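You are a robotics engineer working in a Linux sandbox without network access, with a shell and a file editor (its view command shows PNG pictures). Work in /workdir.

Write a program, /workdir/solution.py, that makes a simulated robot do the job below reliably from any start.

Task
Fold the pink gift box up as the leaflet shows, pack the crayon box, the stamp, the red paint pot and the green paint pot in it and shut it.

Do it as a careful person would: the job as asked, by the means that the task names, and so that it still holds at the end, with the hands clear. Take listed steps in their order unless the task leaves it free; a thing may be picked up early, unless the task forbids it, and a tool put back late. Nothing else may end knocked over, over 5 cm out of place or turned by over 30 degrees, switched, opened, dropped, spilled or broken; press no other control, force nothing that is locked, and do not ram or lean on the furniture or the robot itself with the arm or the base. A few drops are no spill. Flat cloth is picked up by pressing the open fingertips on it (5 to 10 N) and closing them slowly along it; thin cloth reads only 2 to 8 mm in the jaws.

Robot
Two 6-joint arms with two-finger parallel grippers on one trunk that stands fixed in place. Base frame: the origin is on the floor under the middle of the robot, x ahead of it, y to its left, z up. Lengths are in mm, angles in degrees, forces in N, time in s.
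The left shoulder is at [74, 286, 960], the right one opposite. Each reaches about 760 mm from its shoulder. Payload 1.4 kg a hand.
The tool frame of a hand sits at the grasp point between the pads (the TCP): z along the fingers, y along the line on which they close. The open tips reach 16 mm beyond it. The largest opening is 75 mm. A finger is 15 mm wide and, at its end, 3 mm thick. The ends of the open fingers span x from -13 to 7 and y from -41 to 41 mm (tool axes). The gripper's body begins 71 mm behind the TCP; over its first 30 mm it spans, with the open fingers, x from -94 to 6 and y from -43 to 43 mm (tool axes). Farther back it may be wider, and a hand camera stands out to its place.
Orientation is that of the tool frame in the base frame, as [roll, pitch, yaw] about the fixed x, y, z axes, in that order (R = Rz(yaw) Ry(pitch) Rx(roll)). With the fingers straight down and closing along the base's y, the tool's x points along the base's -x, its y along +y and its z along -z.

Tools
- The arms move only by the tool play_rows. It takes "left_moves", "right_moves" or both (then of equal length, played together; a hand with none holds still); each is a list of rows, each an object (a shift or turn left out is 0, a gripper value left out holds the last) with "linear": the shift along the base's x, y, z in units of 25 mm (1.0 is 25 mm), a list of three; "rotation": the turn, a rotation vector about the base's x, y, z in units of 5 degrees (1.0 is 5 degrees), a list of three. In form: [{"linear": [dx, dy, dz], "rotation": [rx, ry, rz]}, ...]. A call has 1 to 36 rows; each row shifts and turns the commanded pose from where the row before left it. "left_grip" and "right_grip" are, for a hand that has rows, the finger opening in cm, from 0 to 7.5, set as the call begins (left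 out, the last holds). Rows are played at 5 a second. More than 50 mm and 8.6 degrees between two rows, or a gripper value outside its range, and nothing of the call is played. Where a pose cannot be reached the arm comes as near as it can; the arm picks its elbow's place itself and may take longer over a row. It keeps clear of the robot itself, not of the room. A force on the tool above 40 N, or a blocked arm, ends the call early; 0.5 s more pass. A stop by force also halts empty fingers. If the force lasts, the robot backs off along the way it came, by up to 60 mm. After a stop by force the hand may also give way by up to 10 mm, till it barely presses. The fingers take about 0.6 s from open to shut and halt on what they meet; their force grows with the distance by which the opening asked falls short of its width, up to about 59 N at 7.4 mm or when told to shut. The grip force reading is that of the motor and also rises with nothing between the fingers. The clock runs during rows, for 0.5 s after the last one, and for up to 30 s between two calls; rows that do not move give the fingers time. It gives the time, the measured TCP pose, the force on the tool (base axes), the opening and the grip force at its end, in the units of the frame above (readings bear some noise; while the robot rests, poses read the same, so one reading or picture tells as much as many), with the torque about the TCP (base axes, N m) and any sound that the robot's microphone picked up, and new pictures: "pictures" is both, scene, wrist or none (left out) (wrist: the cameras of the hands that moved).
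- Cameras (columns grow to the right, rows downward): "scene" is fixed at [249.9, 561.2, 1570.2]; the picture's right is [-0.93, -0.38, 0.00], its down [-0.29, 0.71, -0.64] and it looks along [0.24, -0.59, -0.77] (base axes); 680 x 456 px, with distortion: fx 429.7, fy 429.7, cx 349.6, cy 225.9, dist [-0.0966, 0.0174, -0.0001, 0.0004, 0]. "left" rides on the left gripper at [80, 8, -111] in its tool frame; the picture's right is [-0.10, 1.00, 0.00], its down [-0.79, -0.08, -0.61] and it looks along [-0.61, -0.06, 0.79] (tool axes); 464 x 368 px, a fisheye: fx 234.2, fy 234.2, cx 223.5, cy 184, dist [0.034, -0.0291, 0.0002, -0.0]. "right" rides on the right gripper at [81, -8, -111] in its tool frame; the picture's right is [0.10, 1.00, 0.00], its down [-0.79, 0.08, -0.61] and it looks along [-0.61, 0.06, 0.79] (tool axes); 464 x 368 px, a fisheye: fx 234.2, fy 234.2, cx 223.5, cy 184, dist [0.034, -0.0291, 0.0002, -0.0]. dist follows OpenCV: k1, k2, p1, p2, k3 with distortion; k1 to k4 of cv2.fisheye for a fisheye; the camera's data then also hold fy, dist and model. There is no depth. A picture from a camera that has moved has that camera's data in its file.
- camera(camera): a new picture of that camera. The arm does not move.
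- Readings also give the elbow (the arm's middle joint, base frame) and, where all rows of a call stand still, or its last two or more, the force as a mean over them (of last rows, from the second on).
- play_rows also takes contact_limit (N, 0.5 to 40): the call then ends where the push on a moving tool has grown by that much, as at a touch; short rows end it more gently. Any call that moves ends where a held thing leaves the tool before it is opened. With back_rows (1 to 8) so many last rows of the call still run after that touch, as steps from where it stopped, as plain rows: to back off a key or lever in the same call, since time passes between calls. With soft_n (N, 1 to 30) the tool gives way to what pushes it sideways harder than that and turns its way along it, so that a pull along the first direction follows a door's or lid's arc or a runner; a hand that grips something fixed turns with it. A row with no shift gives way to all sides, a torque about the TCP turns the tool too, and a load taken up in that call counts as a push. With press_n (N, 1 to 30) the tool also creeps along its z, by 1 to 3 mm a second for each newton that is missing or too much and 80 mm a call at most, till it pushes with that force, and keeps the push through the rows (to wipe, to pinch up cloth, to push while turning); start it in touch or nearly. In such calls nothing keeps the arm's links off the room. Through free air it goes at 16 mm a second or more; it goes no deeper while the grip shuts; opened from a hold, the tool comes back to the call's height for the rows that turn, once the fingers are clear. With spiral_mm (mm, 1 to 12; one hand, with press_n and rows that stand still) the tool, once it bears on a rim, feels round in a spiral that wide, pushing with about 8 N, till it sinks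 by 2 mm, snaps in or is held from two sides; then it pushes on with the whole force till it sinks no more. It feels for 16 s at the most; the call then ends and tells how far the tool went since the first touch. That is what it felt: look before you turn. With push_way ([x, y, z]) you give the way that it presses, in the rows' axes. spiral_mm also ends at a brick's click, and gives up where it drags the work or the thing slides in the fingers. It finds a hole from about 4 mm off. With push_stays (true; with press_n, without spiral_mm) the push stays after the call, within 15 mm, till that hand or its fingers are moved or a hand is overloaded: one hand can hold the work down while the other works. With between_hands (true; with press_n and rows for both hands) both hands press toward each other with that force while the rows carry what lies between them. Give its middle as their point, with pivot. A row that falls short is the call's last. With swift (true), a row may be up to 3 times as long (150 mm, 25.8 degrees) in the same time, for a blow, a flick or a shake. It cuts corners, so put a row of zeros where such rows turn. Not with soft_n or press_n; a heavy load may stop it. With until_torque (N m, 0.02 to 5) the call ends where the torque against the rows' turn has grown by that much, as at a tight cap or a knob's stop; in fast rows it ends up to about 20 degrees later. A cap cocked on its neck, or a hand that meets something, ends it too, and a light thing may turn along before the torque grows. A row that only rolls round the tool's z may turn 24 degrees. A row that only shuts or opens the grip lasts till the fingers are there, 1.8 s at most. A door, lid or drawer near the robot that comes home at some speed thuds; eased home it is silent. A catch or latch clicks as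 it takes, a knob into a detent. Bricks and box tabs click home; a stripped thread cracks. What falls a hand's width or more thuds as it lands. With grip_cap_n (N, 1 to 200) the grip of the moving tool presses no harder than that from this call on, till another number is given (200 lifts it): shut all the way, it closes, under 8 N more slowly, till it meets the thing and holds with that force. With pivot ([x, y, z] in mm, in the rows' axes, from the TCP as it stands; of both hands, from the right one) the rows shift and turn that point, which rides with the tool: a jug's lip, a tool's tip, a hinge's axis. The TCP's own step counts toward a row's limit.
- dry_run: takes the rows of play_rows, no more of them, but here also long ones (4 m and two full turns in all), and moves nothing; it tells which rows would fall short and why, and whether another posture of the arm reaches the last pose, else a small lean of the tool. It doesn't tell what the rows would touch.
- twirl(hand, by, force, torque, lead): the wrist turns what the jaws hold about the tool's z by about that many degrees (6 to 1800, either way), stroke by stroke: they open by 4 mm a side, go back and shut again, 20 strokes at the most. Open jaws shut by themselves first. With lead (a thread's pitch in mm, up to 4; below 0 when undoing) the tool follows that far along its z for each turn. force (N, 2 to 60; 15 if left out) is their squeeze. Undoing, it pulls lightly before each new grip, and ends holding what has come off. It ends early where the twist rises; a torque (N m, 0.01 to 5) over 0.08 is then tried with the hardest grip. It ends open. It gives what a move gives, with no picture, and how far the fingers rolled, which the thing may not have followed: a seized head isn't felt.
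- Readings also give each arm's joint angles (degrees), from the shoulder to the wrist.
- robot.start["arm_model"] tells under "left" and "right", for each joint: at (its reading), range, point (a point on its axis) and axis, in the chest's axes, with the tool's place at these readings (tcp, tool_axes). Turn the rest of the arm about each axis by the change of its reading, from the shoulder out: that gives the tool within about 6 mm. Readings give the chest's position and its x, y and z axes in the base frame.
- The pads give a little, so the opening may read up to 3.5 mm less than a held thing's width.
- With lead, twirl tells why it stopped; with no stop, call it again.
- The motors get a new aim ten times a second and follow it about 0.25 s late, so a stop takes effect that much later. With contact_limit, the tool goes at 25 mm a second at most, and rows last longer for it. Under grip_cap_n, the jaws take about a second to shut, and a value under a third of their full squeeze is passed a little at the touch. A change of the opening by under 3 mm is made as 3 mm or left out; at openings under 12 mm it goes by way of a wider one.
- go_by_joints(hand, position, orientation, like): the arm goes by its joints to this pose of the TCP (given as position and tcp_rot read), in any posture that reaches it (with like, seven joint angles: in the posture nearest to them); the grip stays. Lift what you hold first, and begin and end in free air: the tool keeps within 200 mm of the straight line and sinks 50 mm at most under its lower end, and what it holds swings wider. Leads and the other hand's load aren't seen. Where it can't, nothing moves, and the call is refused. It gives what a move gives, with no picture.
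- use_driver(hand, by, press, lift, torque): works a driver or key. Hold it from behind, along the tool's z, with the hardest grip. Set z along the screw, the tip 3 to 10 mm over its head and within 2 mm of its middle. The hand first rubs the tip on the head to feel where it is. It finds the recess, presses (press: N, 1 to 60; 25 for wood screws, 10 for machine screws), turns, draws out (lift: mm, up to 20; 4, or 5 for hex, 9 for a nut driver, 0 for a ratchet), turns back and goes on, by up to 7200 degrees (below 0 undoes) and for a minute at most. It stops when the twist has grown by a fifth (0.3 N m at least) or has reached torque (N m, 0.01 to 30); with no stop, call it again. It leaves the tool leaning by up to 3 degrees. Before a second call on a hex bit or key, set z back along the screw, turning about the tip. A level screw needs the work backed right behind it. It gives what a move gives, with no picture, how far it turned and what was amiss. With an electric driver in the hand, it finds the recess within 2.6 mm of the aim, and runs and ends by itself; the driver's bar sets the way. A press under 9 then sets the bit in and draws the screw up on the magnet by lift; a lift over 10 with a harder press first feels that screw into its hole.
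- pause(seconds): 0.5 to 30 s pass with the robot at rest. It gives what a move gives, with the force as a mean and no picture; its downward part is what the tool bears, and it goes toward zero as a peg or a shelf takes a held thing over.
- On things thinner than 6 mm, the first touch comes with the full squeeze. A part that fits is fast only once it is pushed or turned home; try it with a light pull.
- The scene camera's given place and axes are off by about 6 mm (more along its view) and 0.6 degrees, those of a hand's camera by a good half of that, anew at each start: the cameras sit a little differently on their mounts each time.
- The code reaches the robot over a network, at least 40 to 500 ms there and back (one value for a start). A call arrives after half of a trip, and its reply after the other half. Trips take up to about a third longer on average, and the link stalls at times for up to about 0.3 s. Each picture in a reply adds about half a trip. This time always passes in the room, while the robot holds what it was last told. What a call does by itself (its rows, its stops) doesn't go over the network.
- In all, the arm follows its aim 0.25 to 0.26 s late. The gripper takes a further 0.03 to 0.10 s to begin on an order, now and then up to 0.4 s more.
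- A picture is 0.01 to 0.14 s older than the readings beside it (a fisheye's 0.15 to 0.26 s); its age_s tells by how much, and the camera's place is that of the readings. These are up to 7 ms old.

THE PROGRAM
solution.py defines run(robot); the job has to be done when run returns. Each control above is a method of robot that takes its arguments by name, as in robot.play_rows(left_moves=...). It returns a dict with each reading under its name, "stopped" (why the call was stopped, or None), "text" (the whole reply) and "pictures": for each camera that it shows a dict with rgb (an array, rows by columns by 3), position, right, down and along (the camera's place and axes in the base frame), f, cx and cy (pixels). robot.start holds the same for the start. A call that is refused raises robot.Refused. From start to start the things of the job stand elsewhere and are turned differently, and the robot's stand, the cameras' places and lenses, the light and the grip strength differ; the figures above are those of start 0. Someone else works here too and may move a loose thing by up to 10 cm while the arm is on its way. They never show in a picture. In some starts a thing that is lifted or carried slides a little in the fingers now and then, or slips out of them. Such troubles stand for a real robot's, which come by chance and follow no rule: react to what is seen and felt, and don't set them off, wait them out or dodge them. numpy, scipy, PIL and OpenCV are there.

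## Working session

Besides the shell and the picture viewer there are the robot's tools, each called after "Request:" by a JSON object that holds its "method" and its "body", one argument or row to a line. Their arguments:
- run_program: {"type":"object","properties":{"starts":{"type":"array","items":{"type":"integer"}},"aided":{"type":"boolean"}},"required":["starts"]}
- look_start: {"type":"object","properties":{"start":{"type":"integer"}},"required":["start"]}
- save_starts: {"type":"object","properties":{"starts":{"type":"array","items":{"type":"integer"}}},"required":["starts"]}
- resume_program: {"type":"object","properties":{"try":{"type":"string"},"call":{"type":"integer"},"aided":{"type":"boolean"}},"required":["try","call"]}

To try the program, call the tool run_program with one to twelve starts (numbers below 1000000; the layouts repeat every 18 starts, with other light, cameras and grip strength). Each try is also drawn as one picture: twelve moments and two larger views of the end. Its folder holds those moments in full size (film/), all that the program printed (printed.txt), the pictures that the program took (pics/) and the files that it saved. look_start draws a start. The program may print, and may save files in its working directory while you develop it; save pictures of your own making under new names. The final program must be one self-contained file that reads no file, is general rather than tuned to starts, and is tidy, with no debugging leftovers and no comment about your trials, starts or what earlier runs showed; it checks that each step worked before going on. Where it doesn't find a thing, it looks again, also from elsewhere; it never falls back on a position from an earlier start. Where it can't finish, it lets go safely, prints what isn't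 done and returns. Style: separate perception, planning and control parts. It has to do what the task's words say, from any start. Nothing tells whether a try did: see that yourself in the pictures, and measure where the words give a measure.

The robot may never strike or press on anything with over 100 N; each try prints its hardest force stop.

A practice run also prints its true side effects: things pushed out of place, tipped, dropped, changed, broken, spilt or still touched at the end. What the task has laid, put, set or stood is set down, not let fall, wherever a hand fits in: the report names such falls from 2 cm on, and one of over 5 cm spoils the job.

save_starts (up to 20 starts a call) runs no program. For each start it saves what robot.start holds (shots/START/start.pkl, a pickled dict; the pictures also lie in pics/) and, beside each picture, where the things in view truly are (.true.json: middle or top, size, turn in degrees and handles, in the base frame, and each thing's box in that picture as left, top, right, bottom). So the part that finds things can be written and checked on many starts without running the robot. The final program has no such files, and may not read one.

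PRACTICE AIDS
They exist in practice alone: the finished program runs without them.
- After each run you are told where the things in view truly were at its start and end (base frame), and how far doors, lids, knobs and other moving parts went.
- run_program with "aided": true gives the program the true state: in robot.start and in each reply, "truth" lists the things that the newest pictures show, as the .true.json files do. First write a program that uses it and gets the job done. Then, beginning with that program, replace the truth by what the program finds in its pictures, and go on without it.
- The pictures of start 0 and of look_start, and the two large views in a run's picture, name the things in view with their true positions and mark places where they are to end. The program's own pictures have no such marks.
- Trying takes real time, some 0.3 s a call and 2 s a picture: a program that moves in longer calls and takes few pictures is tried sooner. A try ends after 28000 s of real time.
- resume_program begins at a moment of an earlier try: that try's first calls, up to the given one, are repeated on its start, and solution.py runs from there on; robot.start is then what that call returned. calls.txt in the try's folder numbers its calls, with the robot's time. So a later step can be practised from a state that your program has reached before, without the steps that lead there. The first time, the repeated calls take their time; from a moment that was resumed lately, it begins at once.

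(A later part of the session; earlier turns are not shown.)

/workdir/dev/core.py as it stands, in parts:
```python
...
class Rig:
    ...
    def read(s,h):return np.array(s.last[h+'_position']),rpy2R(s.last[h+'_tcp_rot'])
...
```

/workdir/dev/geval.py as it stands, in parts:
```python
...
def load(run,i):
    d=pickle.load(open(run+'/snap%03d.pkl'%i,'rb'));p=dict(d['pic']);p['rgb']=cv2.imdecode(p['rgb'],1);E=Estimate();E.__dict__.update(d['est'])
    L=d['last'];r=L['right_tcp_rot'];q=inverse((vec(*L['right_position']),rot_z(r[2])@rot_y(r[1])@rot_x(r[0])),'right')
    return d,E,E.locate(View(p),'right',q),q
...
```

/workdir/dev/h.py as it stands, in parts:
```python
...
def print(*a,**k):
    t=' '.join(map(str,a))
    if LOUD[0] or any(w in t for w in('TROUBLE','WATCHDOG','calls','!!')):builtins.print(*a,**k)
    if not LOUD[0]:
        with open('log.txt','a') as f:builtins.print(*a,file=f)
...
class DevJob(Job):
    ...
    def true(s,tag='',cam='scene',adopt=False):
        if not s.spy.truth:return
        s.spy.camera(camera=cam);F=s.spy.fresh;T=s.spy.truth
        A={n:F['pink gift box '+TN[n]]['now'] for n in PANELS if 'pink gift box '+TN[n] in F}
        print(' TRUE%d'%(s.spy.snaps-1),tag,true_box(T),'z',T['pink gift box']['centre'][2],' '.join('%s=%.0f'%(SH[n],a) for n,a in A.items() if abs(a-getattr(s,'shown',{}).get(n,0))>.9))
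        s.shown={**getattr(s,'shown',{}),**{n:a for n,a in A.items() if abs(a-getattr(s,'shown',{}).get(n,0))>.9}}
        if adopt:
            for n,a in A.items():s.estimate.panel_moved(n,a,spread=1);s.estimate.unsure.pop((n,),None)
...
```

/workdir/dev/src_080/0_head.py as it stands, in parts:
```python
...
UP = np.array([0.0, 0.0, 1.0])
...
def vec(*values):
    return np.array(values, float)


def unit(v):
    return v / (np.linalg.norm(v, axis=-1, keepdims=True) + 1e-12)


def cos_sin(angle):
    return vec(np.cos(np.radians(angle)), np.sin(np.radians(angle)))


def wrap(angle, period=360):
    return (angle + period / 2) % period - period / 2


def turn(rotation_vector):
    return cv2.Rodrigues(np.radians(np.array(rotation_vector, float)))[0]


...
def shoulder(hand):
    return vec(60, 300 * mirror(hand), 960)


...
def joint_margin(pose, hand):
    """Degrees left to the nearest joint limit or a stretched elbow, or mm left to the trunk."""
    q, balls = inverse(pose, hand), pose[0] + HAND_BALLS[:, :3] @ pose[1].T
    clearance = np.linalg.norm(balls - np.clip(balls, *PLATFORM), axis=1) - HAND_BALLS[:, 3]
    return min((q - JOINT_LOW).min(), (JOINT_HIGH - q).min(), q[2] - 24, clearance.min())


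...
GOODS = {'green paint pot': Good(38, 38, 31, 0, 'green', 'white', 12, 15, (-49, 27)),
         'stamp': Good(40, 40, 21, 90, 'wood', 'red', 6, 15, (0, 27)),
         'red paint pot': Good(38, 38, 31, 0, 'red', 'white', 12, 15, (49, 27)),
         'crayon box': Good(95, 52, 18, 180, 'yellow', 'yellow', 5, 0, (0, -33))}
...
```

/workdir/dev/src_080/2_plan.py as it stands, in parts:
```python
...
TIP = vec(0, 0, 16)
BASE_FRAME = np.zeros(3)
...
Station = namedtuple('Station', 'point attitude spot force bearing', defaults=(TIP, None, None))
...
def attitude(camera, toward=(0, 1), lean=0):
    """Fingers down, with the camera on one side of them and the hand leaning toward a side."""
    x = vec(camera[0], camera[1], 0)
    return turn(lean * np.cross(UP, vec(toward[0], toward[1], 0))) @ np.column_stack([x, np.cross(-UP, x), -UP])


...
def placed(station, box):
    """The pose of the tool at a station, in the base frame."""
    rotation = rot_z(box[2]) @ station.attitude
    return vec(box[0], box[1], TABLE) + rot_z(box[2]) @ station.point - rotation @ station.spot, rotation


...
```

```bash
cd /workdir; cp solution.py dev/solution_080.py; ls runs/080_start103 runs/080_start103/pics | head -30; ls runs/080_start103/pics | wc -l; tail -75 runs/080_start103/calls.txt | cut -c1-200
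```

```text
runs/080_start103:
calls.txt
film
film.png
pics
printed.txt
solution.py

runs/080_start103/pics:
000_left.json
000_left.png
000_right.json
000_right.png
000_scene.json
000_scene.png
003_scene.json
003_scene.png
005_left.json
005_left.png
009_left.json
009_left.png
013_left.json
013_left.png
016_left.json
016_left.png
020_left.json
020_left.png
024_left.json
024_left.png
033_left.json
194
530 779.2 s play_rows
531 784.5 s play_rows
532 787.2 s play_rows
533 788.0 s play_rows
534 790.3 s play_rows
535 791.5 s pause
536 791.6 s camera
537 794.4 s play_rows
538 795.5 s pause
539 795.7 s camera
540 797.6 s play_rows
541 798.8 s pause
542 798.9 s camera
543 800.5 s play_rows
544 801.9 s play_rows
545 805.0 s play_rows
546 806.1 s play_rows
547 808.5 s play_rows
548 810.4 s play_rows
549 811.5 s play_rows
550 813.1 s play_rows
551 814.3 s pause
552 814.4 s camera
553 815.8 s pause
554 816.0 s camera
555 818.5 s play_rows
556 819.6 s pause
557 819.8 s camera
558 821.4 s play_rows
559 822.8 s play_rows
560 825.9 s play_rows
561 826.9 s play_rows
562 829.2 s play_rows
563 831.1 s play_rows
564 832.1 s play_rows
565 833.8 s play_rows
566 835.0 s pause
567 835.1 s camera
568 836.5 s pause
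569 836.6 s camera
570 839.2 s play_rows
571 840.4 s pause
572 840.5 s camera
573 842.0 s play_rows
574 843.5 s play_rows
575 846.6 s play_rows
576 847.6 s play_rows
577 850.5 s play_rows
578 851.9 s play_rows
579 853.0 s play_rows
580 853.9 s go_by_joints
581 855.0 s pause
582 855.2 s camera
583 857.5 s play_rows
584 858.7 s pause
585 858.9 s camera
586 861.5 s play_rows
587 862.6 s pause
588 862.8 s camera
589 865.9 s play_rows
590 867.0 s pause
591 867.2 s camera
592 869.1 s play_rows
593 870.3 s pause
594 870.4 s camera
595 872.9 s play_rows
596 874.1 s pause
597 874.2 s camera
598 877.2 s play_rows
599 878.4 s pause
600 878.6 s camera
601 879.7 s play_rows
602 880.8 s play_rows
603 881.6 s play_rows
604 882.7 s play_rows
```

View /workdir/runs/080_start103/film.png

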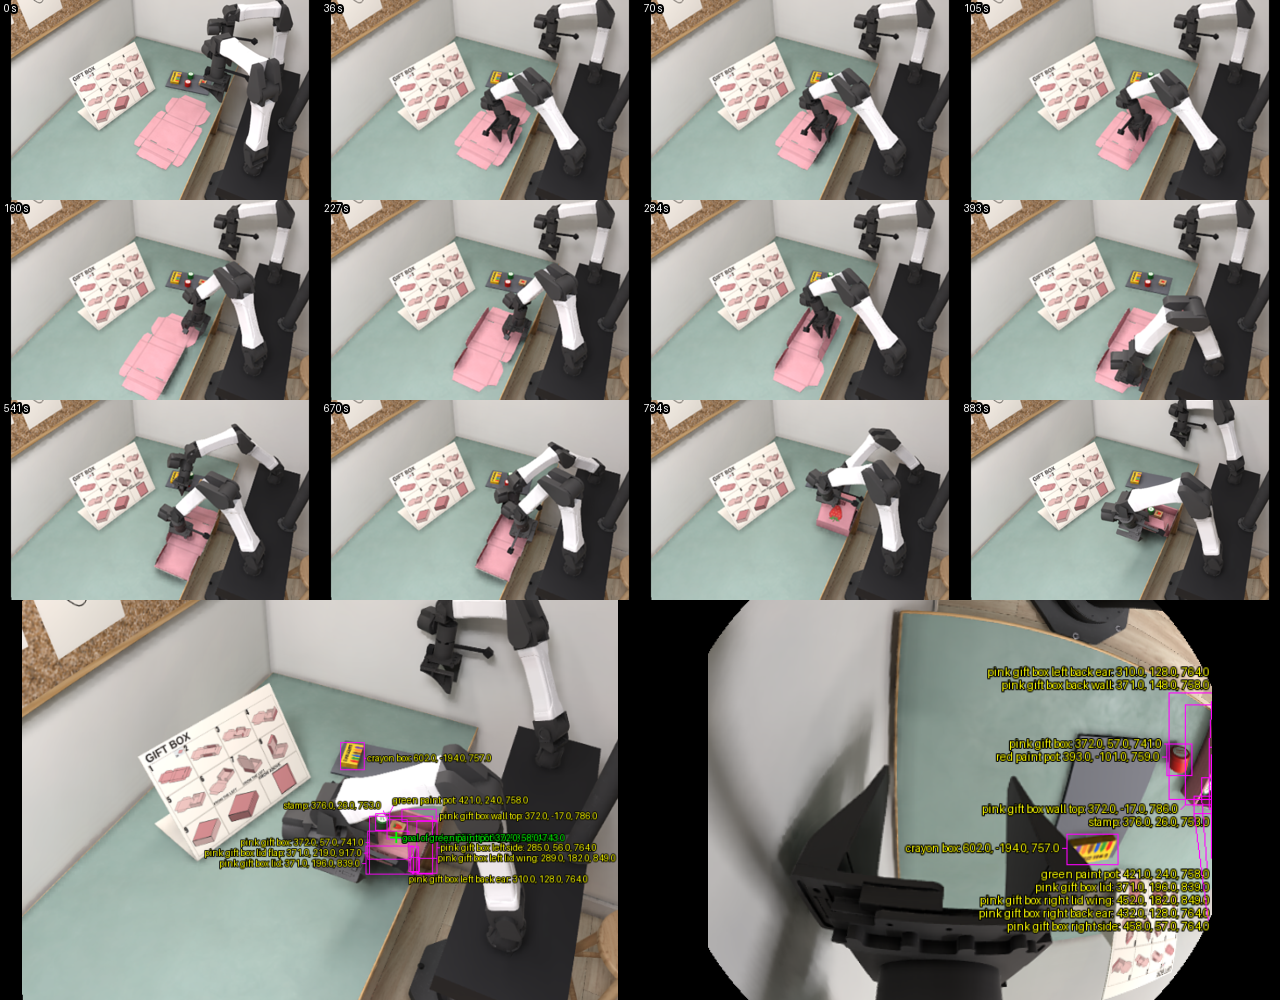

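```bash
cd /workdir && cat dev/mont.py | head -20; cd runs/080_start103/pics; ls | grep png | tail -16; python3 ../../../dev/mont.py 3 1 557_right.png 572_right.png 582_right.png 585_right.png 588_right.png 594_right.png; cat 572_right.json | head -c 900; cat ../printed.txt
```

```text
import sys,cv2,numpy as np
def mont(files,out='/tmp/m.png',cols=3,scale=1.0):
    ims=[cv2.imread(f) if isinstance(f,str) else f for f in files]
    ims=[cv2.resize(i,None,fx=scale,fy=scale,interpolation=cv2.INTER_CUBIC) for i in ims]
    H=max(i.shape[0] for i in ims);W=max(i.shape[1] for i in ims)
    cols=min(cols,len(ims));rows=-(-len(ims)//cols);M=np.zeros((H*rows,W*cols,3),np.uint8)
    for k,i in enumerate(ims):
        if isinstance(files[k],str): cv2.putText(i,files[k].split('/')[-1][:-4],(5,16),0,0.55,(0,255,255),2)
        M[k//cols*H:k//cols*H+i.shape[0],k%cols*W:k%cols*W+i.shape[1]]=i
    cv2.imwrite(out,M)
if __name__=='__main__': mont(sys.argv[3:],cols=int(sys.argv[1]),scale=float(sys.argv[2]))
588_right.png
591_right.png
594_right.png
604_right.png
606_right.png
609_right.png
620_right.png
622_right.png
625_right.png
635_right.png
638_right.png
641_right.png
644_right.png
648_right.png
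651_right.png
654_right.png
Stopped because the red paint pot was not found. Not done: packing; shutting the lid.[ WARN:0@0.011] global loadsave.cpp:275 findDecoder imread_('557_right.png'): can't open/read file: check file path/integrity
[ WARN:0@0.011] global loadsave.cpp:275 findDecoder imread_('572_right.png'): can't open/read file: check file path/integrity
[ WARN:0@0.011] global loadsave.cpp:275 findDecoder imread_('582_right.png'): can't open/read file: check file path/integrity
[ WARN:0@0.011] global loadsave.cpp:275 findDecoder imread_('585_right.png'): can't open/read file: check file path/integrity
Traceback (most recent call last):
  File "/workdir/runs/080_start103/pics/../../../dev/mont.py", line 11, in <module>
    if __name__=='__main__': mont(sys.argv[3:],cols=int(sys.argv[1]),scale=float(sys.argv[2]))
                             ~~~~^^^^^^^^^^^^^^^^^^^^^^^^^^^^^^^^^^^^^^^^^^^^^^^^^^^^^^^^^^^^^
  File "/workdir/runs/080_start103/pics/../../../dev/mont.py", line 4, in mont
    ims=[cv2.resize(i,None,fx=scale,fy=scale,interpolation=cv2.INTER_CUBIC) for i in ims]
         ~~~~~~~~~~^^^^^^^^^^^^^^^^^^^^^^^^^^^^^^^^^^^^^^^^^^^^^^^^^^^^^^^^
cv2.error: OpenCV(4.12.0) /io/opencv/modules/imgproc/src/resize.cpp:4208: error: (-215:Assertion failed) !ssize.empty() in function 'resize'

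cat: 572_right.json: No such file or directory
```

View /tmp/m.png

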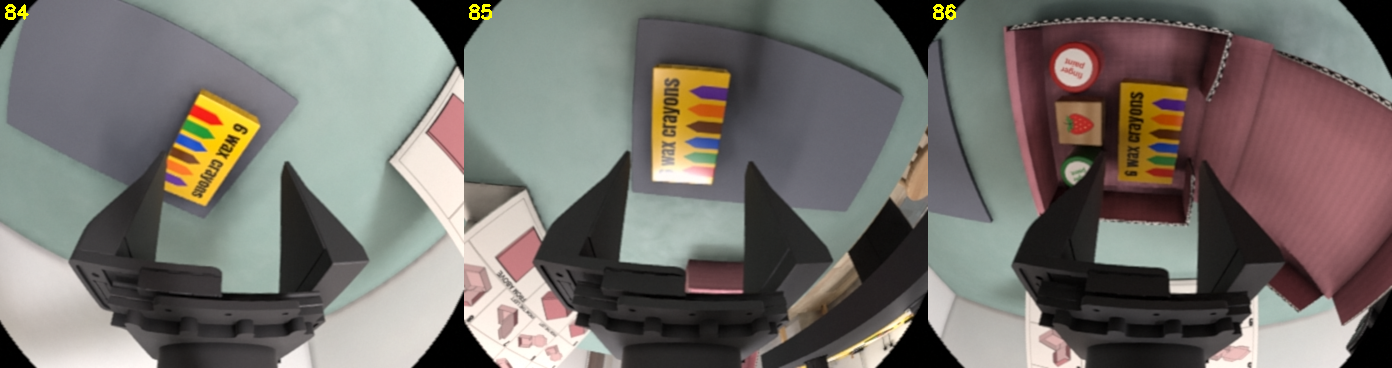

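```bash
cd /workdir/runs/080_start103/pics; python3 ../../../dev/mont.py 3 1 622_right.png 625_right.png 635_right.png 638_right.png 641_right.png 648_right.png; cat 625_right.json | head -c 900
```

```text
{"position": [396.8, -168.2, 912.3], "right": [-0.0498, 0.9985, 0.0251], "down": [0.5507, 0.0065, 0.8346], "along": [0.8332, 0.0553, -0.5502], "f": 234.2, "cx": 223.5, "cy": 184.0, "fy": 234.2, "dist": [0.034, -0.0291, 0.0002, -0.0], "model": "fisheye", "age_s": 0.242}
```

View /tmp/m.png

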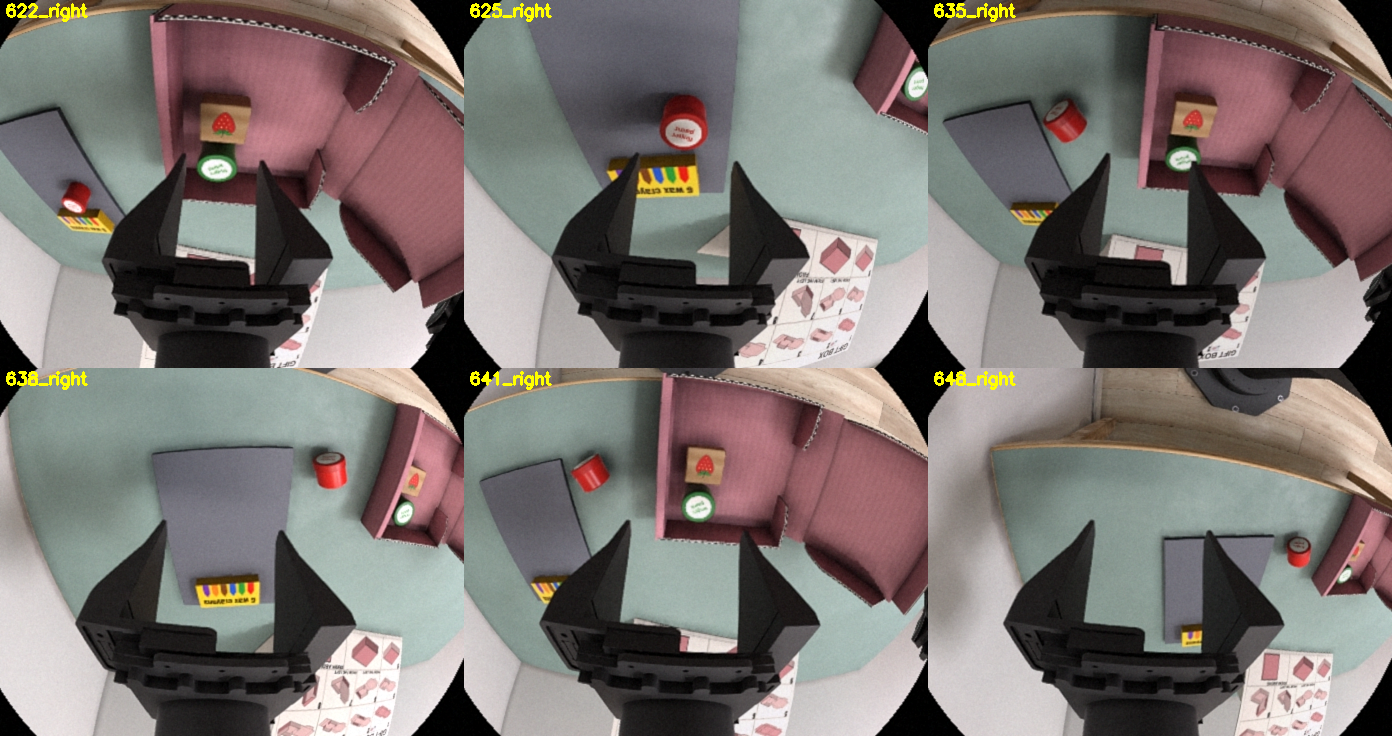

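```bash
cd /workdir; for d in runs/07[6-9]_*; do [ -f $d/log.txt ] && awk -v d=$d '/^== pack_goods/{p=1} /^== shut_lid/{p=0} p&&/ spot/{n++} p&&/>>/{s=s" | "$0} END{if(n)print d,n,substr(s,1,330)}' $d/log.txt; done
```

```text
runs/076_start18 12 
runs/076_start20 9 
runs/076_start21 10 
runs/076_start22 10 
runs/076_start23 12 
runs/076_start25 10 
runs/076_start26 11 
runs/076_start27 13  |    >> 416 stopped in row 4 (right hand): the held thing left the tool; the commanded pose is now the measured one
runs/076_start31 10 
runs/076_start32 11 
runs/076_start33 25 
runs/079_start19 9 
runs/079_start24 10 
runs/079_start28 9 
runs/079_start30 10 
runs/079_start34 10 
runs/079_start35 9 
runs/079_start37 9 
runs/079_start42 10 
runs/079_start46 9 
runs/079_start48 11 
runs/079_start51 12 
runs/079_start65 12  |    >> 484 stopped in row 7 (right hand): the held thing left the tool; the commanded pose is now the measured one
```

View /workdir/runs/080_start105/film.png

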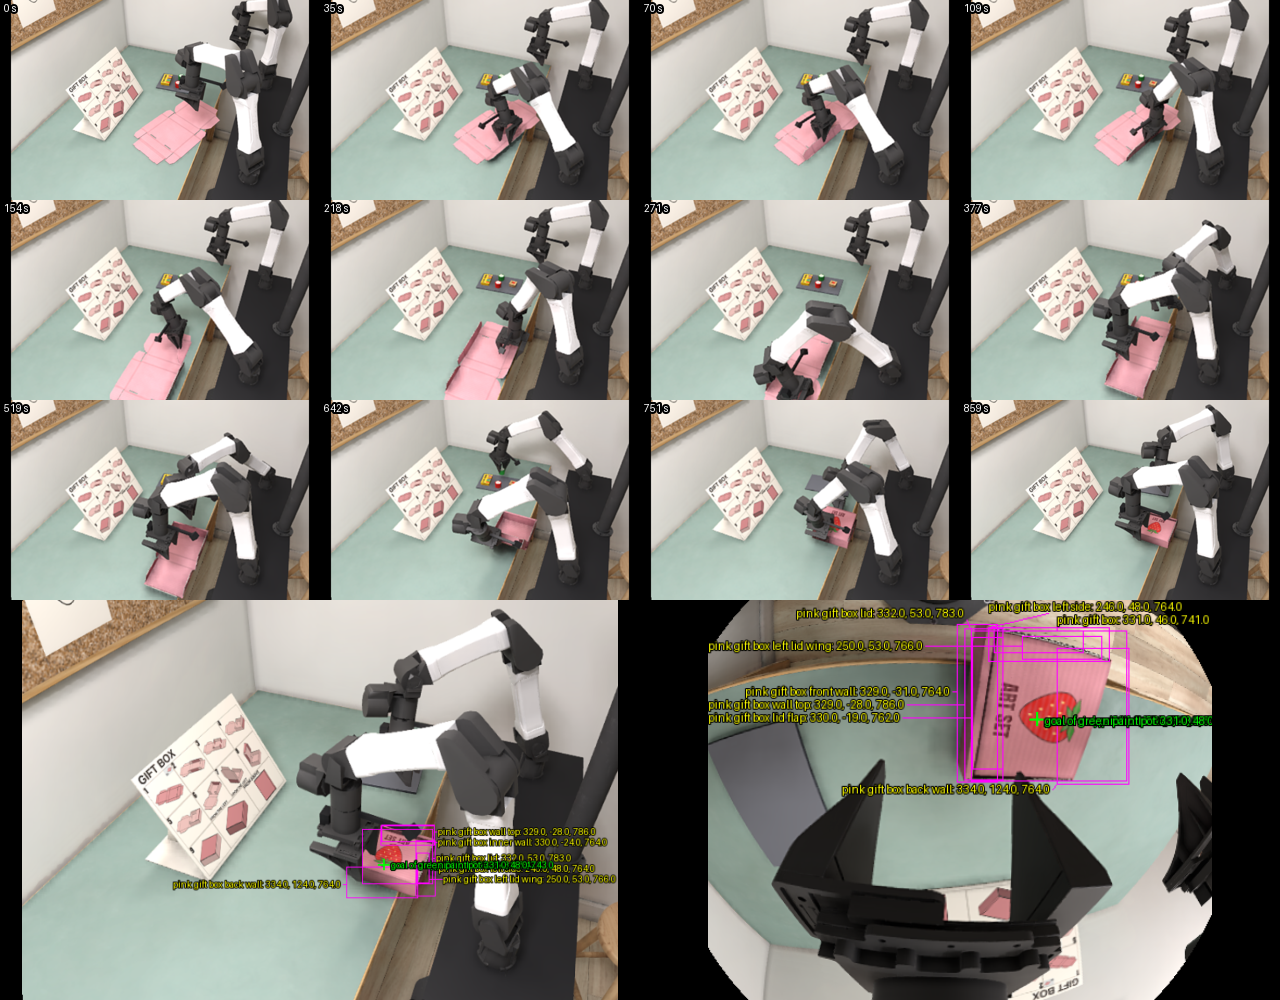

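```bash
cd /workdir/runs/080_start105/pics; ls *.png | tail -22 | tr '\n' ' '; python3 ../../../dev/mont.py 4 0.8 $(ls *right.png | tail -14 | head -12)
```

```text
473_left.png 480_right.png 483_right.png 486_right.png 489_right.png 500_right.png 502_right.png 505_right.png 515_right.png 517_right.png 521_right.png 531_right.png 533_right.png 540_right.png 547_right.png 550_right.png 561_right.png 563_right.png 574_right.png 606_right.png 616_right.png 648_right.png 
```

View /tmp/m.png

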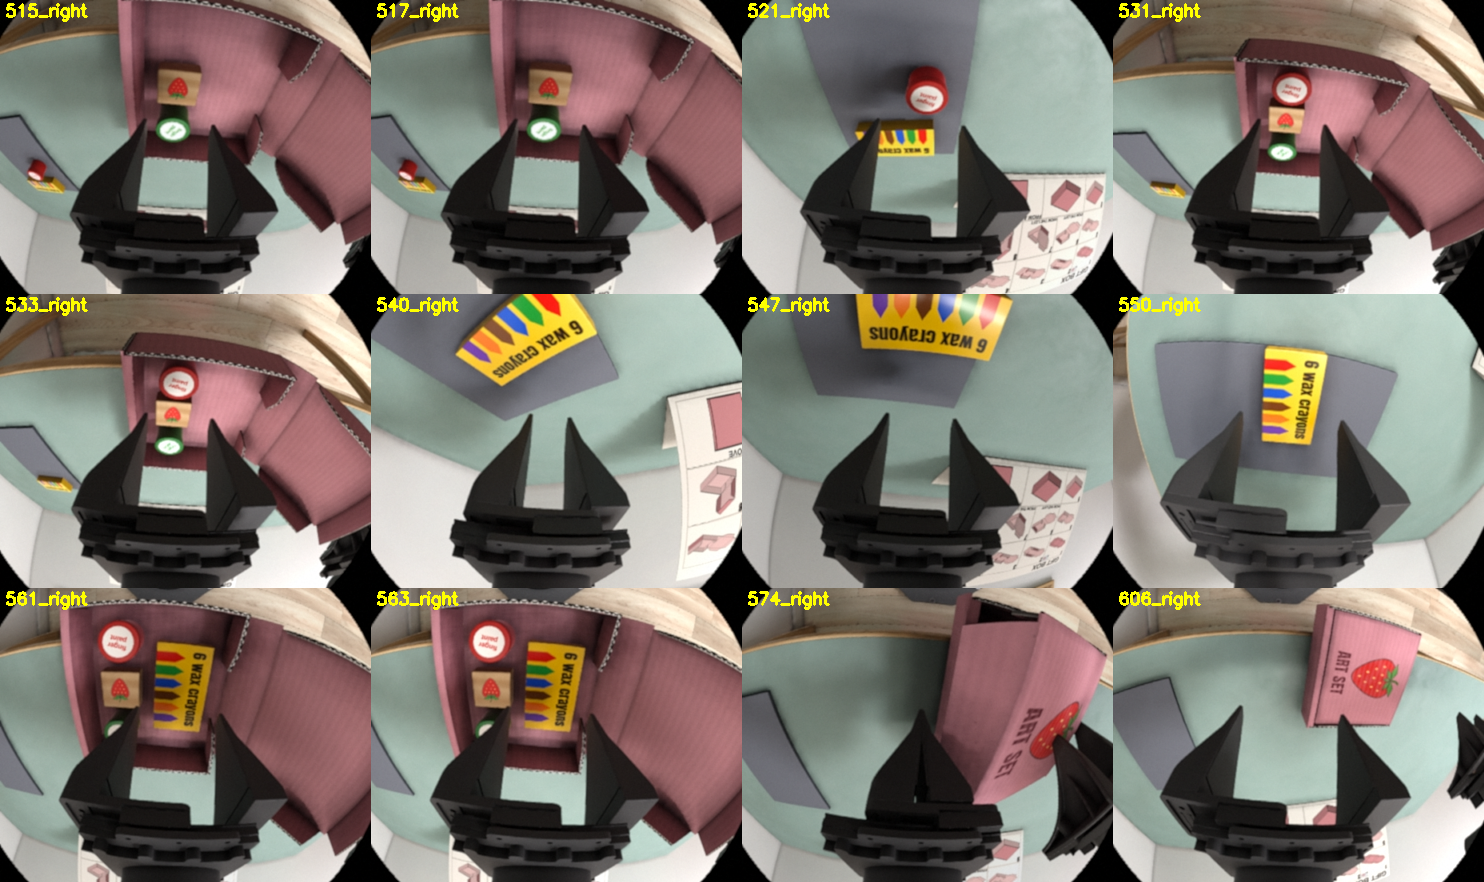

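```bash
cd /workdir/runs/080_start109/pics; ls *.png | tail -26 | tr '\n' ' '; python3 ../../../dev/mont.py 4 0.8 $(ls *right.png | tail -16); cd /workdir; grep -B4 -A6 'left the tool' runs/079_start65/log.txt | tail -14 | cut -c1-200;  awk '/^== pack_goods/{p=1} /^== shut_lid/{p=0} p' runs/076_start27/log.txt | cut -c1-170
```

```text
263_left.png 266_left.png 274_left.png 283_left.png 294_left.png 297_left.png 305_left.png 311_right.png 314_right.png 317_right.png 320_right.png 325_left.png 333_left.png 336_left.png 342_right.png 352_right.png 355_right.png 366_right.png 369_right.png 377_right.png 380_right.png 387_right.png 390_right.png 398_right.png 401_right.png 408_right.png  spot81 t660 stamp (array([ 306., -305.,    8.]), 87, '') err [-4.  4.] 4
 see82 t675 r ok 0.82 [-3.6  3.6  0.5] 
 spot83 t676 stamp (array([349.1,  31.6,   2.6]), 3, array([ 1.5, 27. ])) err [-3.9  2.6] 2
 spot84 t680 red p (array([ 390. , -268.5,    8. ]), 0, '') err [-4.   4.5] 0
   >> 484 stopped in row 7 (right hand): the held thing left the tool; the commanded pose is now the measured one
 spot85 t695 red p (array([332.5, -73.5,   8. ]), 0, '') err [-10.5   5.5] 0
 spot86 t698 red p (array([334., -81.,   8.]), 0, '') err [-9. -2.] 0
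 see87 t713 r ok 0.85 [-3.2  3.3  0.4] 
 spot88 t714 red p (array([308. ,  31. ,   2.6]), 0, array([43., 27.])) err [-3.  3.] 0
 spot89 t718 crayo (array([ 472.5, -302.5,    8. ]), 93, '') err [-2.5 10.5] 1
 spot90 t723 crayo (array([ 474. , -305.5,    8. ]), 93, '') err [-1.   7.5] 1
== pack_goods call 370 t 626.4
 spot75 t630 green (array([ 413.5, -258.5,    8. ]), 0, '') err [-9.5  2.5] 0
 spot76 t632 green (array([ 404.5, -288.5,    8. ]), 0, '') err [-8.5  1.5] 0
 spot77 t636 green (array([ 406., -287.,    8.]), 0, '') err [-7.  3.] 0
 spot78 t653 green (array([402.1,  19.8,   2.6]), 0, array([-46. ,  31.5])) err [-11.9   4.8] 0
 spot79 t656 stamp (array([ 496.1, -299.2,    8. ]), 87, '') err [-7.9  2.8] 5
 spot80 t659 stamp (array([ 496.1, -299.2,    8. ]), 87, '') err [-7.9  2.8] 5
 spot81 t676 stamp (array([354.6,  22.7,   2.6]), 87, array([ 1.5, 28.5])) err [-8.4  3.7] -2
 spot82 t679 red p (array([ 412.1, -334.2,    8. ]), 0, '') err [-7.9  2.8] 0
 spot83 t696 red p (array([305.6,  21. ,   2.6]), 0, array([50.5, 30. ])) err [-9.4  4. ] 0
 spot84 t700 crayo (array([ 333.5, -311.5,    8. ]), 93, '') err [ -5.5 -14.5] 2
   >> 416 stopped in row 4 (right hand): the held thing left the tool; the commanded pose is now the measured one
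 spot85 t714 crayo (array([ 368. , -269.5,    8. ]), 90, '') err [-8.   1.5] 0
 spot86 t716 crayo (array([ 369.5, -286. ,    8. ]), 93, '') err [ -6.5 -15. ] 3
 spot87 t733 crayo (array([372.4,  82.7,   2.6]), 177, array([-16.5, -31.5])) err [-10.6   4.7] 0
 TRUE88 pack_goods [ 365.   48. -180.] z 741.0 back=39 be-=93 be+=95
```

View /tmp/m.png

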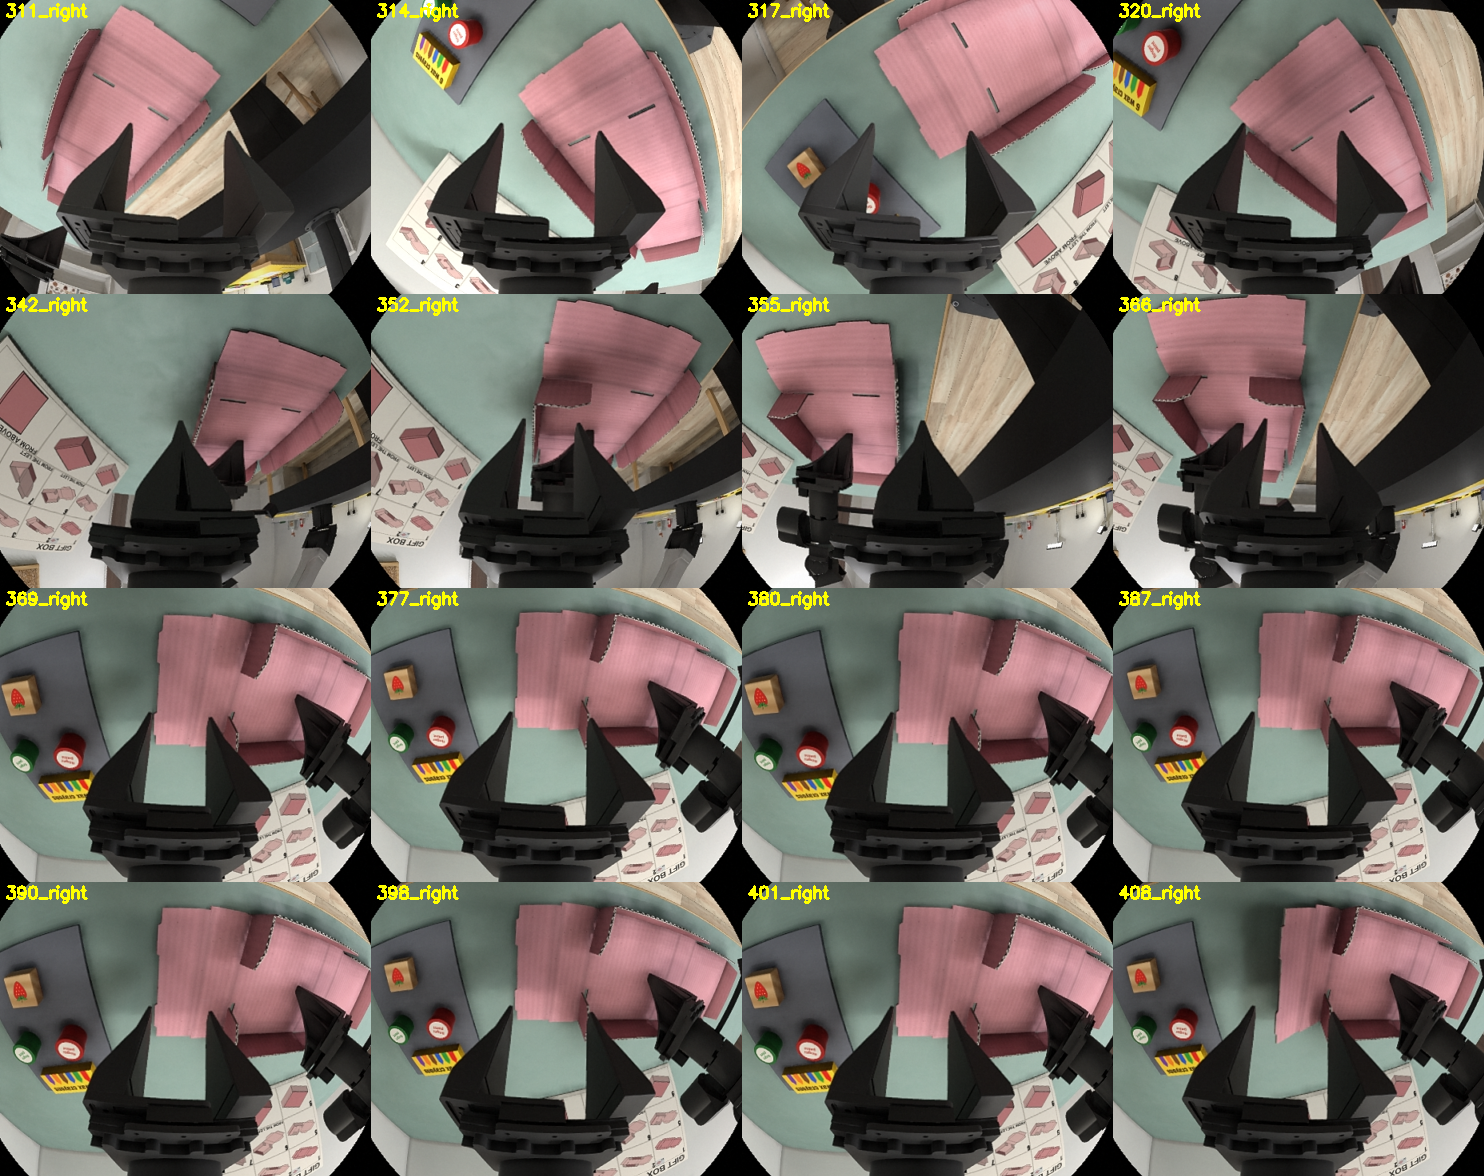

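```bash
cd /workdir; for d in runs/079_* runs/076_*; do [ -f $d/log.txt ] && awk -v d=$d '/^== fold_front_ears/{p=1} /^== fold_front_wall/{p=0} p&&/(top|front) [0-9-]+\//{match($0,/(front|top) .*/); s=s" | "substr($0,RSTART,40)} p&&/>>/{s=s" >>"substr($0,8,40)} END{print substr(d,6),s}' $d/log.txt; done | cut -c1-250; sed -n 318,369p runs/080_start109/calls.txt | awk '{printf "%s %s %s; ",$1,$2,substr($4,1,4)}'
```

```text
079_start19  | top 5/4  | front 34/32 
079_start24  | top 7/1 inner 0/6  | top 7/1 inner 0/6  | top 7/1 inner 0/6 fe- 84/83  | top 6/1 inner 0/6  | top 6/1 inner 0/6 fe+ 83/82  | top 6/1 inner -0/6  | front 32/31 top 10/3 inner 0/8 
079_start28  | top 5/1 inner 0/4 fe- 1/-4  | top 6/1 inner 0/4 fe- 1/-4  | top 5/1 inner 0/4 fe- 82/81  | top 5/1 inner 0/4  | top 5/1 inner 0/5 fe+ 82/10 ?[('front ea | top 5/1 inner 0/5 ?[('front ear+',)] | top 5/1 inner 0/5 fe+ 10/10  | front 33/3
079_start30  | top 6/4  | front 33/32 
079_start34  | top 7/4  | front 33/32 inner -0/5 
079_start35  | top 6/4  | front 33/32 
079_start37  | top 4/3  | front 34/32 
079_start42  | top 7/1 inner 0/7 be+ 1/-5  | top 8/1 inner 0/7 be+ 1/-5  | top 7/0 inner 0/7 fe- 84/83 be+ 1/-5  | top 7/0 inner 0/7 be+ 1/-5  | top 7/0 inner 0/7 fe+ 11/10 be+ 1/-5  | top 7/0 inner -0/7 be+ 1/-5  | top 6/0 inner -0/7 fe+ 85/84 be+ 1
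079_start46  | top 7/0 inner 0/7  | top 8/0 inner 0/7  | top 7/0 inner 0/7 fe- 82/80  | top 7/0 inner 0/7 fe+ 82/81  | top 7/0 inner 0/7  | front -1/-0 top 9/2 inner -0/9  | top 9/2 inner -0/9  | front 29/28 top 12/4 inner 0/10 s- 86/82
079_start48  | top 6/4  | front 32/32 
079_start51  | top 6/0 inner 0/7  | top 7/0 inner 1/7  | top 7/0 inner 1/7 fe- 83/82  | top 7/0 inner 0/7  | top 6/0 inner 0/7 fe+ 78/78  | top 6/0 inner 0/7  | front 31/31 top 10/3 inner 0/9 s+ 83/79 
079_start65  | top 6/5  | front 32/30 
076_start18  | top 5/4  | front 32/31 
076_start20  | top 4/4  | front 32/31 s- 86/82 
076_start21  | top 6/4  | front 33/31 
076_start22  | top 4/4  | front 33/31 
076_start23  | top 5/4  | front 32/31 
076_start25  | top 5/5  | front 34/32 
076_start26  | top 3/4  | front 34/32 
076_start27  | top 4/4  | front 33/31 
076_start31  | top 2/2  | front 34/32 
076_start32  | top 5/4  | front 32/31 
076_start33  | top 7/1 inner 0/7  | top 8/1 inner 1/7  | top 8/0 inner 1/6 fe- 5/5  | top 8/0 inner 1/6  | top 8/0 inner 1/6 fe- 82/81  | top 7/0 inner 0/6  | top 7/0 inner 0/6 fe+ 8/8  | top 7/0 inner -0/6  | top 6/0 inner -0/6 fe+ 83/82  | top 6/0 
076_start47  | top 6/5  | front 30/30 
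318 467.8 play; 319 469.0 play; 320 470.3 play; 321 471.7 play; 322 473.7 play; 323 474.9 paus; 324 475.0 came; 325 478.6 play; 326 479.7 paus; 327 479.9 came; 328 481.4 play; 329 482.6 play; 330 484.7 play; 331 488.1 play; 332 490.0 play; 333 491.1 paus; 334 491.3 came; 335 492.8 play; 336 494.0 paus; 337 494.1 came; 338 495.6 play; 339 496.8 play; 340 498.9 play; 341 502.4 play; 342 504.2 play; 343 505.4 paus; 344 505.5 came; 345 507.1 play; 346 508.2 paus; 347 508.4 came; 348 509.8 play; 349 511.1 play; 350 513.2 play; 351 516.6 play; 352 518.5 play; 353 519.6 paus; 354 519.8 came; 355 521.3 play; 356 522.4 paus; 357 522.6 came; 358 524.0 play; 359 525.3 play; 360 527.4 play; 361 530.9 play; 362 532.7 play; 363 533.9 paus; 364 534.0 came; 365 536.5 play; 366 537.4 play; 367 538.5 play; 368 539.3 play; 369 540.4 play; 
```

```bash
cd /workdir/runs/080_start109/pics; python3 ../../../dev/mont.py 3 1.15 325_left.png 333_left.png 336_left.png 369_right.png 401_right.png 408_right.png; for f in 369 377 380 387 390 398 401 408; do cut -c1-150 ${f}_right.json; echo; done
```

```text
{"position": [282.6, -53.9, 935.8], "right": [-0.1358, 0.98, 0.1457], "down": [0.7728, 0.0127, 0.6345], "along": [0.6199, 0.1987, -0.7591], "f": 234.2

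{"position": [284.3, -38.1, 977.0], "right": [-0.1219, 0.9834, 0.1348], "down": [0.7751, 0.0095, 0.6319], "along": [0.6201, 0.1815, -0.7633], "f": 234

{"position": [283.6, -50.0, 937.7], "right": [-0.1207, 0.9834, 0.1358], "down": [0.7715, 0.0068, 0.6363], "along": [0.6247, 0.1816, -0.7595], "f": 234

{"position": [283.6, -38.7, 978.1], "right": [-0.1255, 0.9833, 0.1315], "down": [0.7745, 0.0143, 0.6323], "along": [0.6199, 0.1812, -0.7634], "f": 234

{"position": [282.1, -50.6, 939.2], "right": [-0.1238, 0.9831, 0.1344], "down": [0.7691, 0.0094, 0.6391], "along": [0.627, 0.1824, -0.7573], "f": 234.

{"position": [285.2, -36.9, 978.6], "right": [-0.1235, 0.9836, 0.1315], "down": [0.7711, 0.0118, 0.6366], "along": [0.6246, 0.1801, -0.7599], "f": 234

{"position": [282.8, -49.1, 938.0], "right": [-0.122, 0.9836, 0.1323], "down": [0.7676, 0.0091, 0.6408], "along": [0.6292, 0.1798, -0.7562], "f": 234.

{"position": [283.3, -37.7, 978.6], "right": [-0.1222, 0.9837, 0.1319], "down": [0.7701, 0.0102, 0.6378], "along": [0.6261, 0.1795, -0.7588], "f": 234
```

View /tmp/m.png

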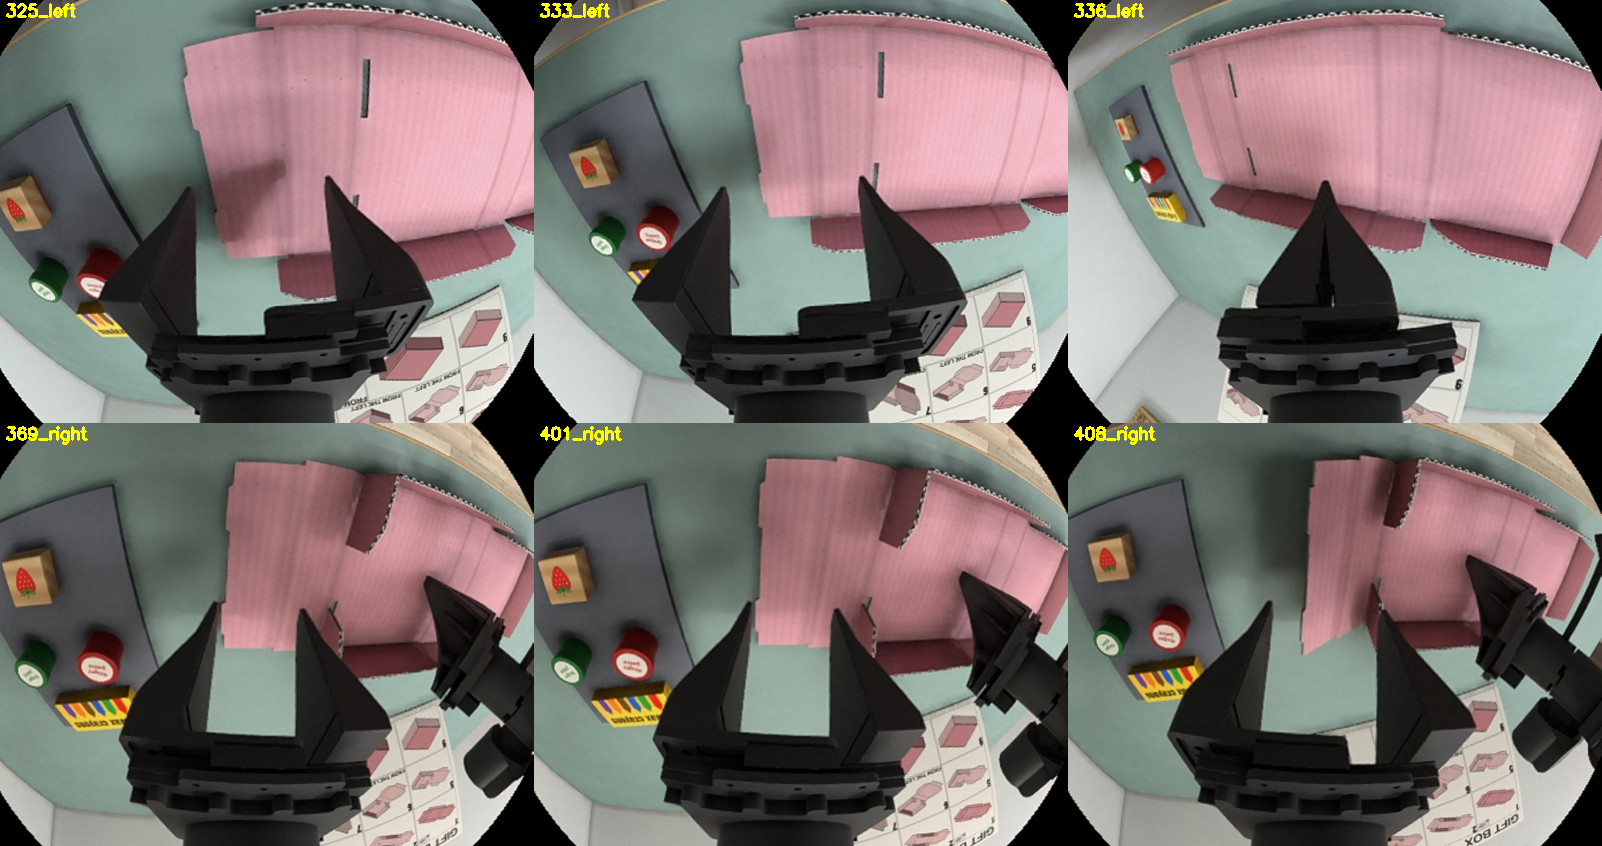

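```bash
cd /workdir; cat > /tmp/moves.py <<'E'
import sys,glob,pickle,numpy as np
for d in sorted(glob.glob('/workdir/runs/07[69]_start*')):
    last={};out=[]
    for f in sorted(glob.glob(d+'/snap*.pkl')):
        try:s=pickle.load(open(f,'rb'))
        except Exception as e:continue
        for n in ('crayon box','stamp','red paint pot','green paint pot','goods board'):
            t=s['truth'].get(n)
            if not t:continue
            c=np.array(t['centre']+[t['yaw']])
            if n in last and np.linalg.norm(c[:2]-last[n][:2])>8 and c[1]<-30:out.append('%s %s %s->%s'%(f[-7:-4],n[:6],last[n].astype(int).tolist(),c.astype(int).tolist()))
            last[n]=c
    if out:print(d[-11:],' | '.join(out))
print(s['truth']['goods board'])
E
timeout 500 python3 /tmp/moves.py
```

```text
076_start18 086 crayon [592, -303, 757, -87]->[566, -313, 757, -68]
076_start23 082 stamp [434, -183, 758, -101]->[491, -216, 758, -98] | 083 stamp [491, -216, 758, -98]->[514, -229, 758, -98] | 088 crayon [598, -196, 757, -92]->[554, -192, 757, -93]
076_start26 079 green  [477, -177, 763, 131]->[506, -187, 763, 131]
076_start27 076 green  [423, -261, 763, 108]->[413, -290, 763, 108] | 085 crayon [339, -297, 757, 91]->[376, -271, 757, 90]
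076_start31 086 crayon [602, -194, 757, -79]->[575, -224, 757, -75]
076_start32 081 crayon [599, -242, 757, -93]->[559, -220, 757, -112] | 082 crayon [559, -220, 757, -112]->[518, -201, 757, -112]
076_start33 092 crayon [620, -289, 757, -82]->[565, -265, 757, -78]
079_start30 015 crayon [571, -225, 757, -87]->[588, -234, 757, -86] | 015 stamp [406, -225, 758, -96]->[423, -236, 758, -95] | 015 red pa [489, -187, 763, -110]->[505, -197, 763, -109] | 015 green  [489, -263, 763, -70]->[506, -273, 763, -69] | 016 goods  [486, -225, 744, -90]->[503, -235, 744, -90] | 087 crayon [588, -234, 757, -86]->[555, -251, 757, -80]
079_start46 054 stamp [353, -140, 758, -111]->[352, -131, 758, -113] | 056 stamp [352, -131, 758, -113]->[352, -122, 758, -115] | 059 goods  [430, -160, 744, -105]->[428, -148, 744, -109]
079_start48 015 crayon [571, -225, 757, -87]->[590, -236, 757, -87] | 015 stamp [406, -225, 758, -96]->[425, -237, 758, -96] | 015 red pa [489, -187, 763, -110]->[508, -199, 763, -110] | 015 green  [489, -263, 763, -70]->[509, -275, 763, -70] | 016 goods  [486, -225, 744, -90]->[506, -237, 744, -90] | 087 crayon [590, -236, 757, -87]->[563, -244, 757, -86]
079_start51 087 crayon [620, -289, 757, -82]->[568, -273, 757, -80] | 088 crayon [568, -273, 757, -80]->[504, -282, 757, -81] | 088 goods  [535, -297, 744, -85]->[503, -302, 744, -84]
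079_start65 085 red pa [394, -273, 763, -111]->[343, -79, 755, -119]
{'name': 'goods board', 'centre': [390.0, -310.0, 744.0], 'size': [160.0, 260.0, 8.0], 'yaw': -91.0, 'tilt': 0, 'foot_top_z': [740.0, 748.0]}
```

```bash
cd /workdir; cat > /tmp/lean.py <<'E'
import glob,json
exec(open('/workdir/dev/solution_080.py').read())
for i in range(18):
    T={}
    for f in glob.glob('/workdir/shots/%d/pics/*.true.json'%i):
        d=json.load(open(f));d=d if isinstance(d,list) else d.get('things',d)
        for t in d:T[t['name']]=t
    t=T.get('crayon box')
    if not t:print(i,'none');continue
    g=GOODS['crayon box'];place=vec(*t['centre'][:2],8);to=unit((shoulder('right')-place)*[1,1,0]);out=[]
    for h in (t['yaw'],t['yaw']+180):
        r=[]
        for lean in (0,4,8,12,16):
            tool=turn(lean*np.cross(UP,to))@attitude(cos_sin(h))
            r.append('%d/%d'%tuple(joint_margin(placed(Station(place+UP*z,tool,TIP+[2,0,0]),BASE_FRAME),'right') for z in(5,59)))
        out.append('%d: '%wrap(h)+' '.join(r))
    print(i,place[:2],' || '.join(out))
E
python3 /tmp/lean.py
```

```text
0 [ 592. -303.] -87: 1/-10 22/14 29/27 29/29 29/29 || 93: -10/-10 17/8 30/25 36/35 36/36
1 [ 521. -176.] -81: 31/22 39/30 39/38 39/39 39/39 || 99: 27/24 27/27 27/27 27/27 27/27
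2 [ 516. -230.] -100: 33/24 40/32 48/39 52/46 52/52 || 80: 14/14 14/14 15/15 15/15 15/15
3 [ 533. -165.] -59: 18/18 18/18 18/18 18/18 18/18 || 121: 25/15 34/25 43/34 48/42 48/48
4 [ 548. -262.] -86: 29/20 33/29 34/34 34/34 34/34 || 94: 29/20 33/29 33/33 33/33 33/33
5 [ 598. -196.] -92: -10/-10 -10/-10 11/-1 27/21 38/33 || 88: -10/-10 14/4 20/20 20/20 20/20
6 [ 396. -259.] 100: 38/38 38/38 39/39 39/39 39/39 || -80: 32/32 33/33 33/33 33/33 33/33
7 [ 486. -213.] -86: 40/31 41/38 41/41 41/41 41/41 || 94: 26/26 26/26 26/26 26/26 27/27
8 [ 414. -242.] 114: 49/41 49/47 49/49 50/50 48/50 || -66: 20/20 20/20 21/21 21/21 21/21
9 [ 339. -297.] 91: 37/37 38/38 34/38 30/34 26/30 || -89: 36/36 37/37 34/37 30/34 26/30
10 [ 512. -181.] -102: 30/21 38/29 46/37 53/44 59/52 || 78: 6/6 6/6 6/6 6/6 6/6
11 [ 475. -313.] -88: 30/30 30/30 30/30 31/31 31/31 || 92: 38/35 38/38 38/38 38/38 38/38
12 [ 571. -225.] -87: 13/2 28/20 38/30 38/38 38/38 || 93: 21/12 27/23 27/27 28/28 28/28
13 [ 602. -194.] -79: -10/-10 -10/-10 17/9 31/25 33/33 || 101: -10/-10 -10/-10 17/9 31/25 32/32
14 [ 599. -242.] -93: -10/-10 -5/-10 20/12 32/27 42/38 || 87: -10/-10 17/8 23/23 23/23 24/24
15 [ 620. -289.] -82: -10/-10 -10/-10 15/6 26/24 26/26 || 98: -10/-10 -10/-10 0/-10 21/14 33/29
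16 [ 561. -232.] -84: 24/14 33/24 35/33 35/35 35/35 || 96: 25/15 31/25 31/31 31/31 31/31
17 [ 461. -144.] -88: 39/30 46/37 53/44 53/51 53/53 || 92: 14/14 14/14 15/15 15/15 15/15
```

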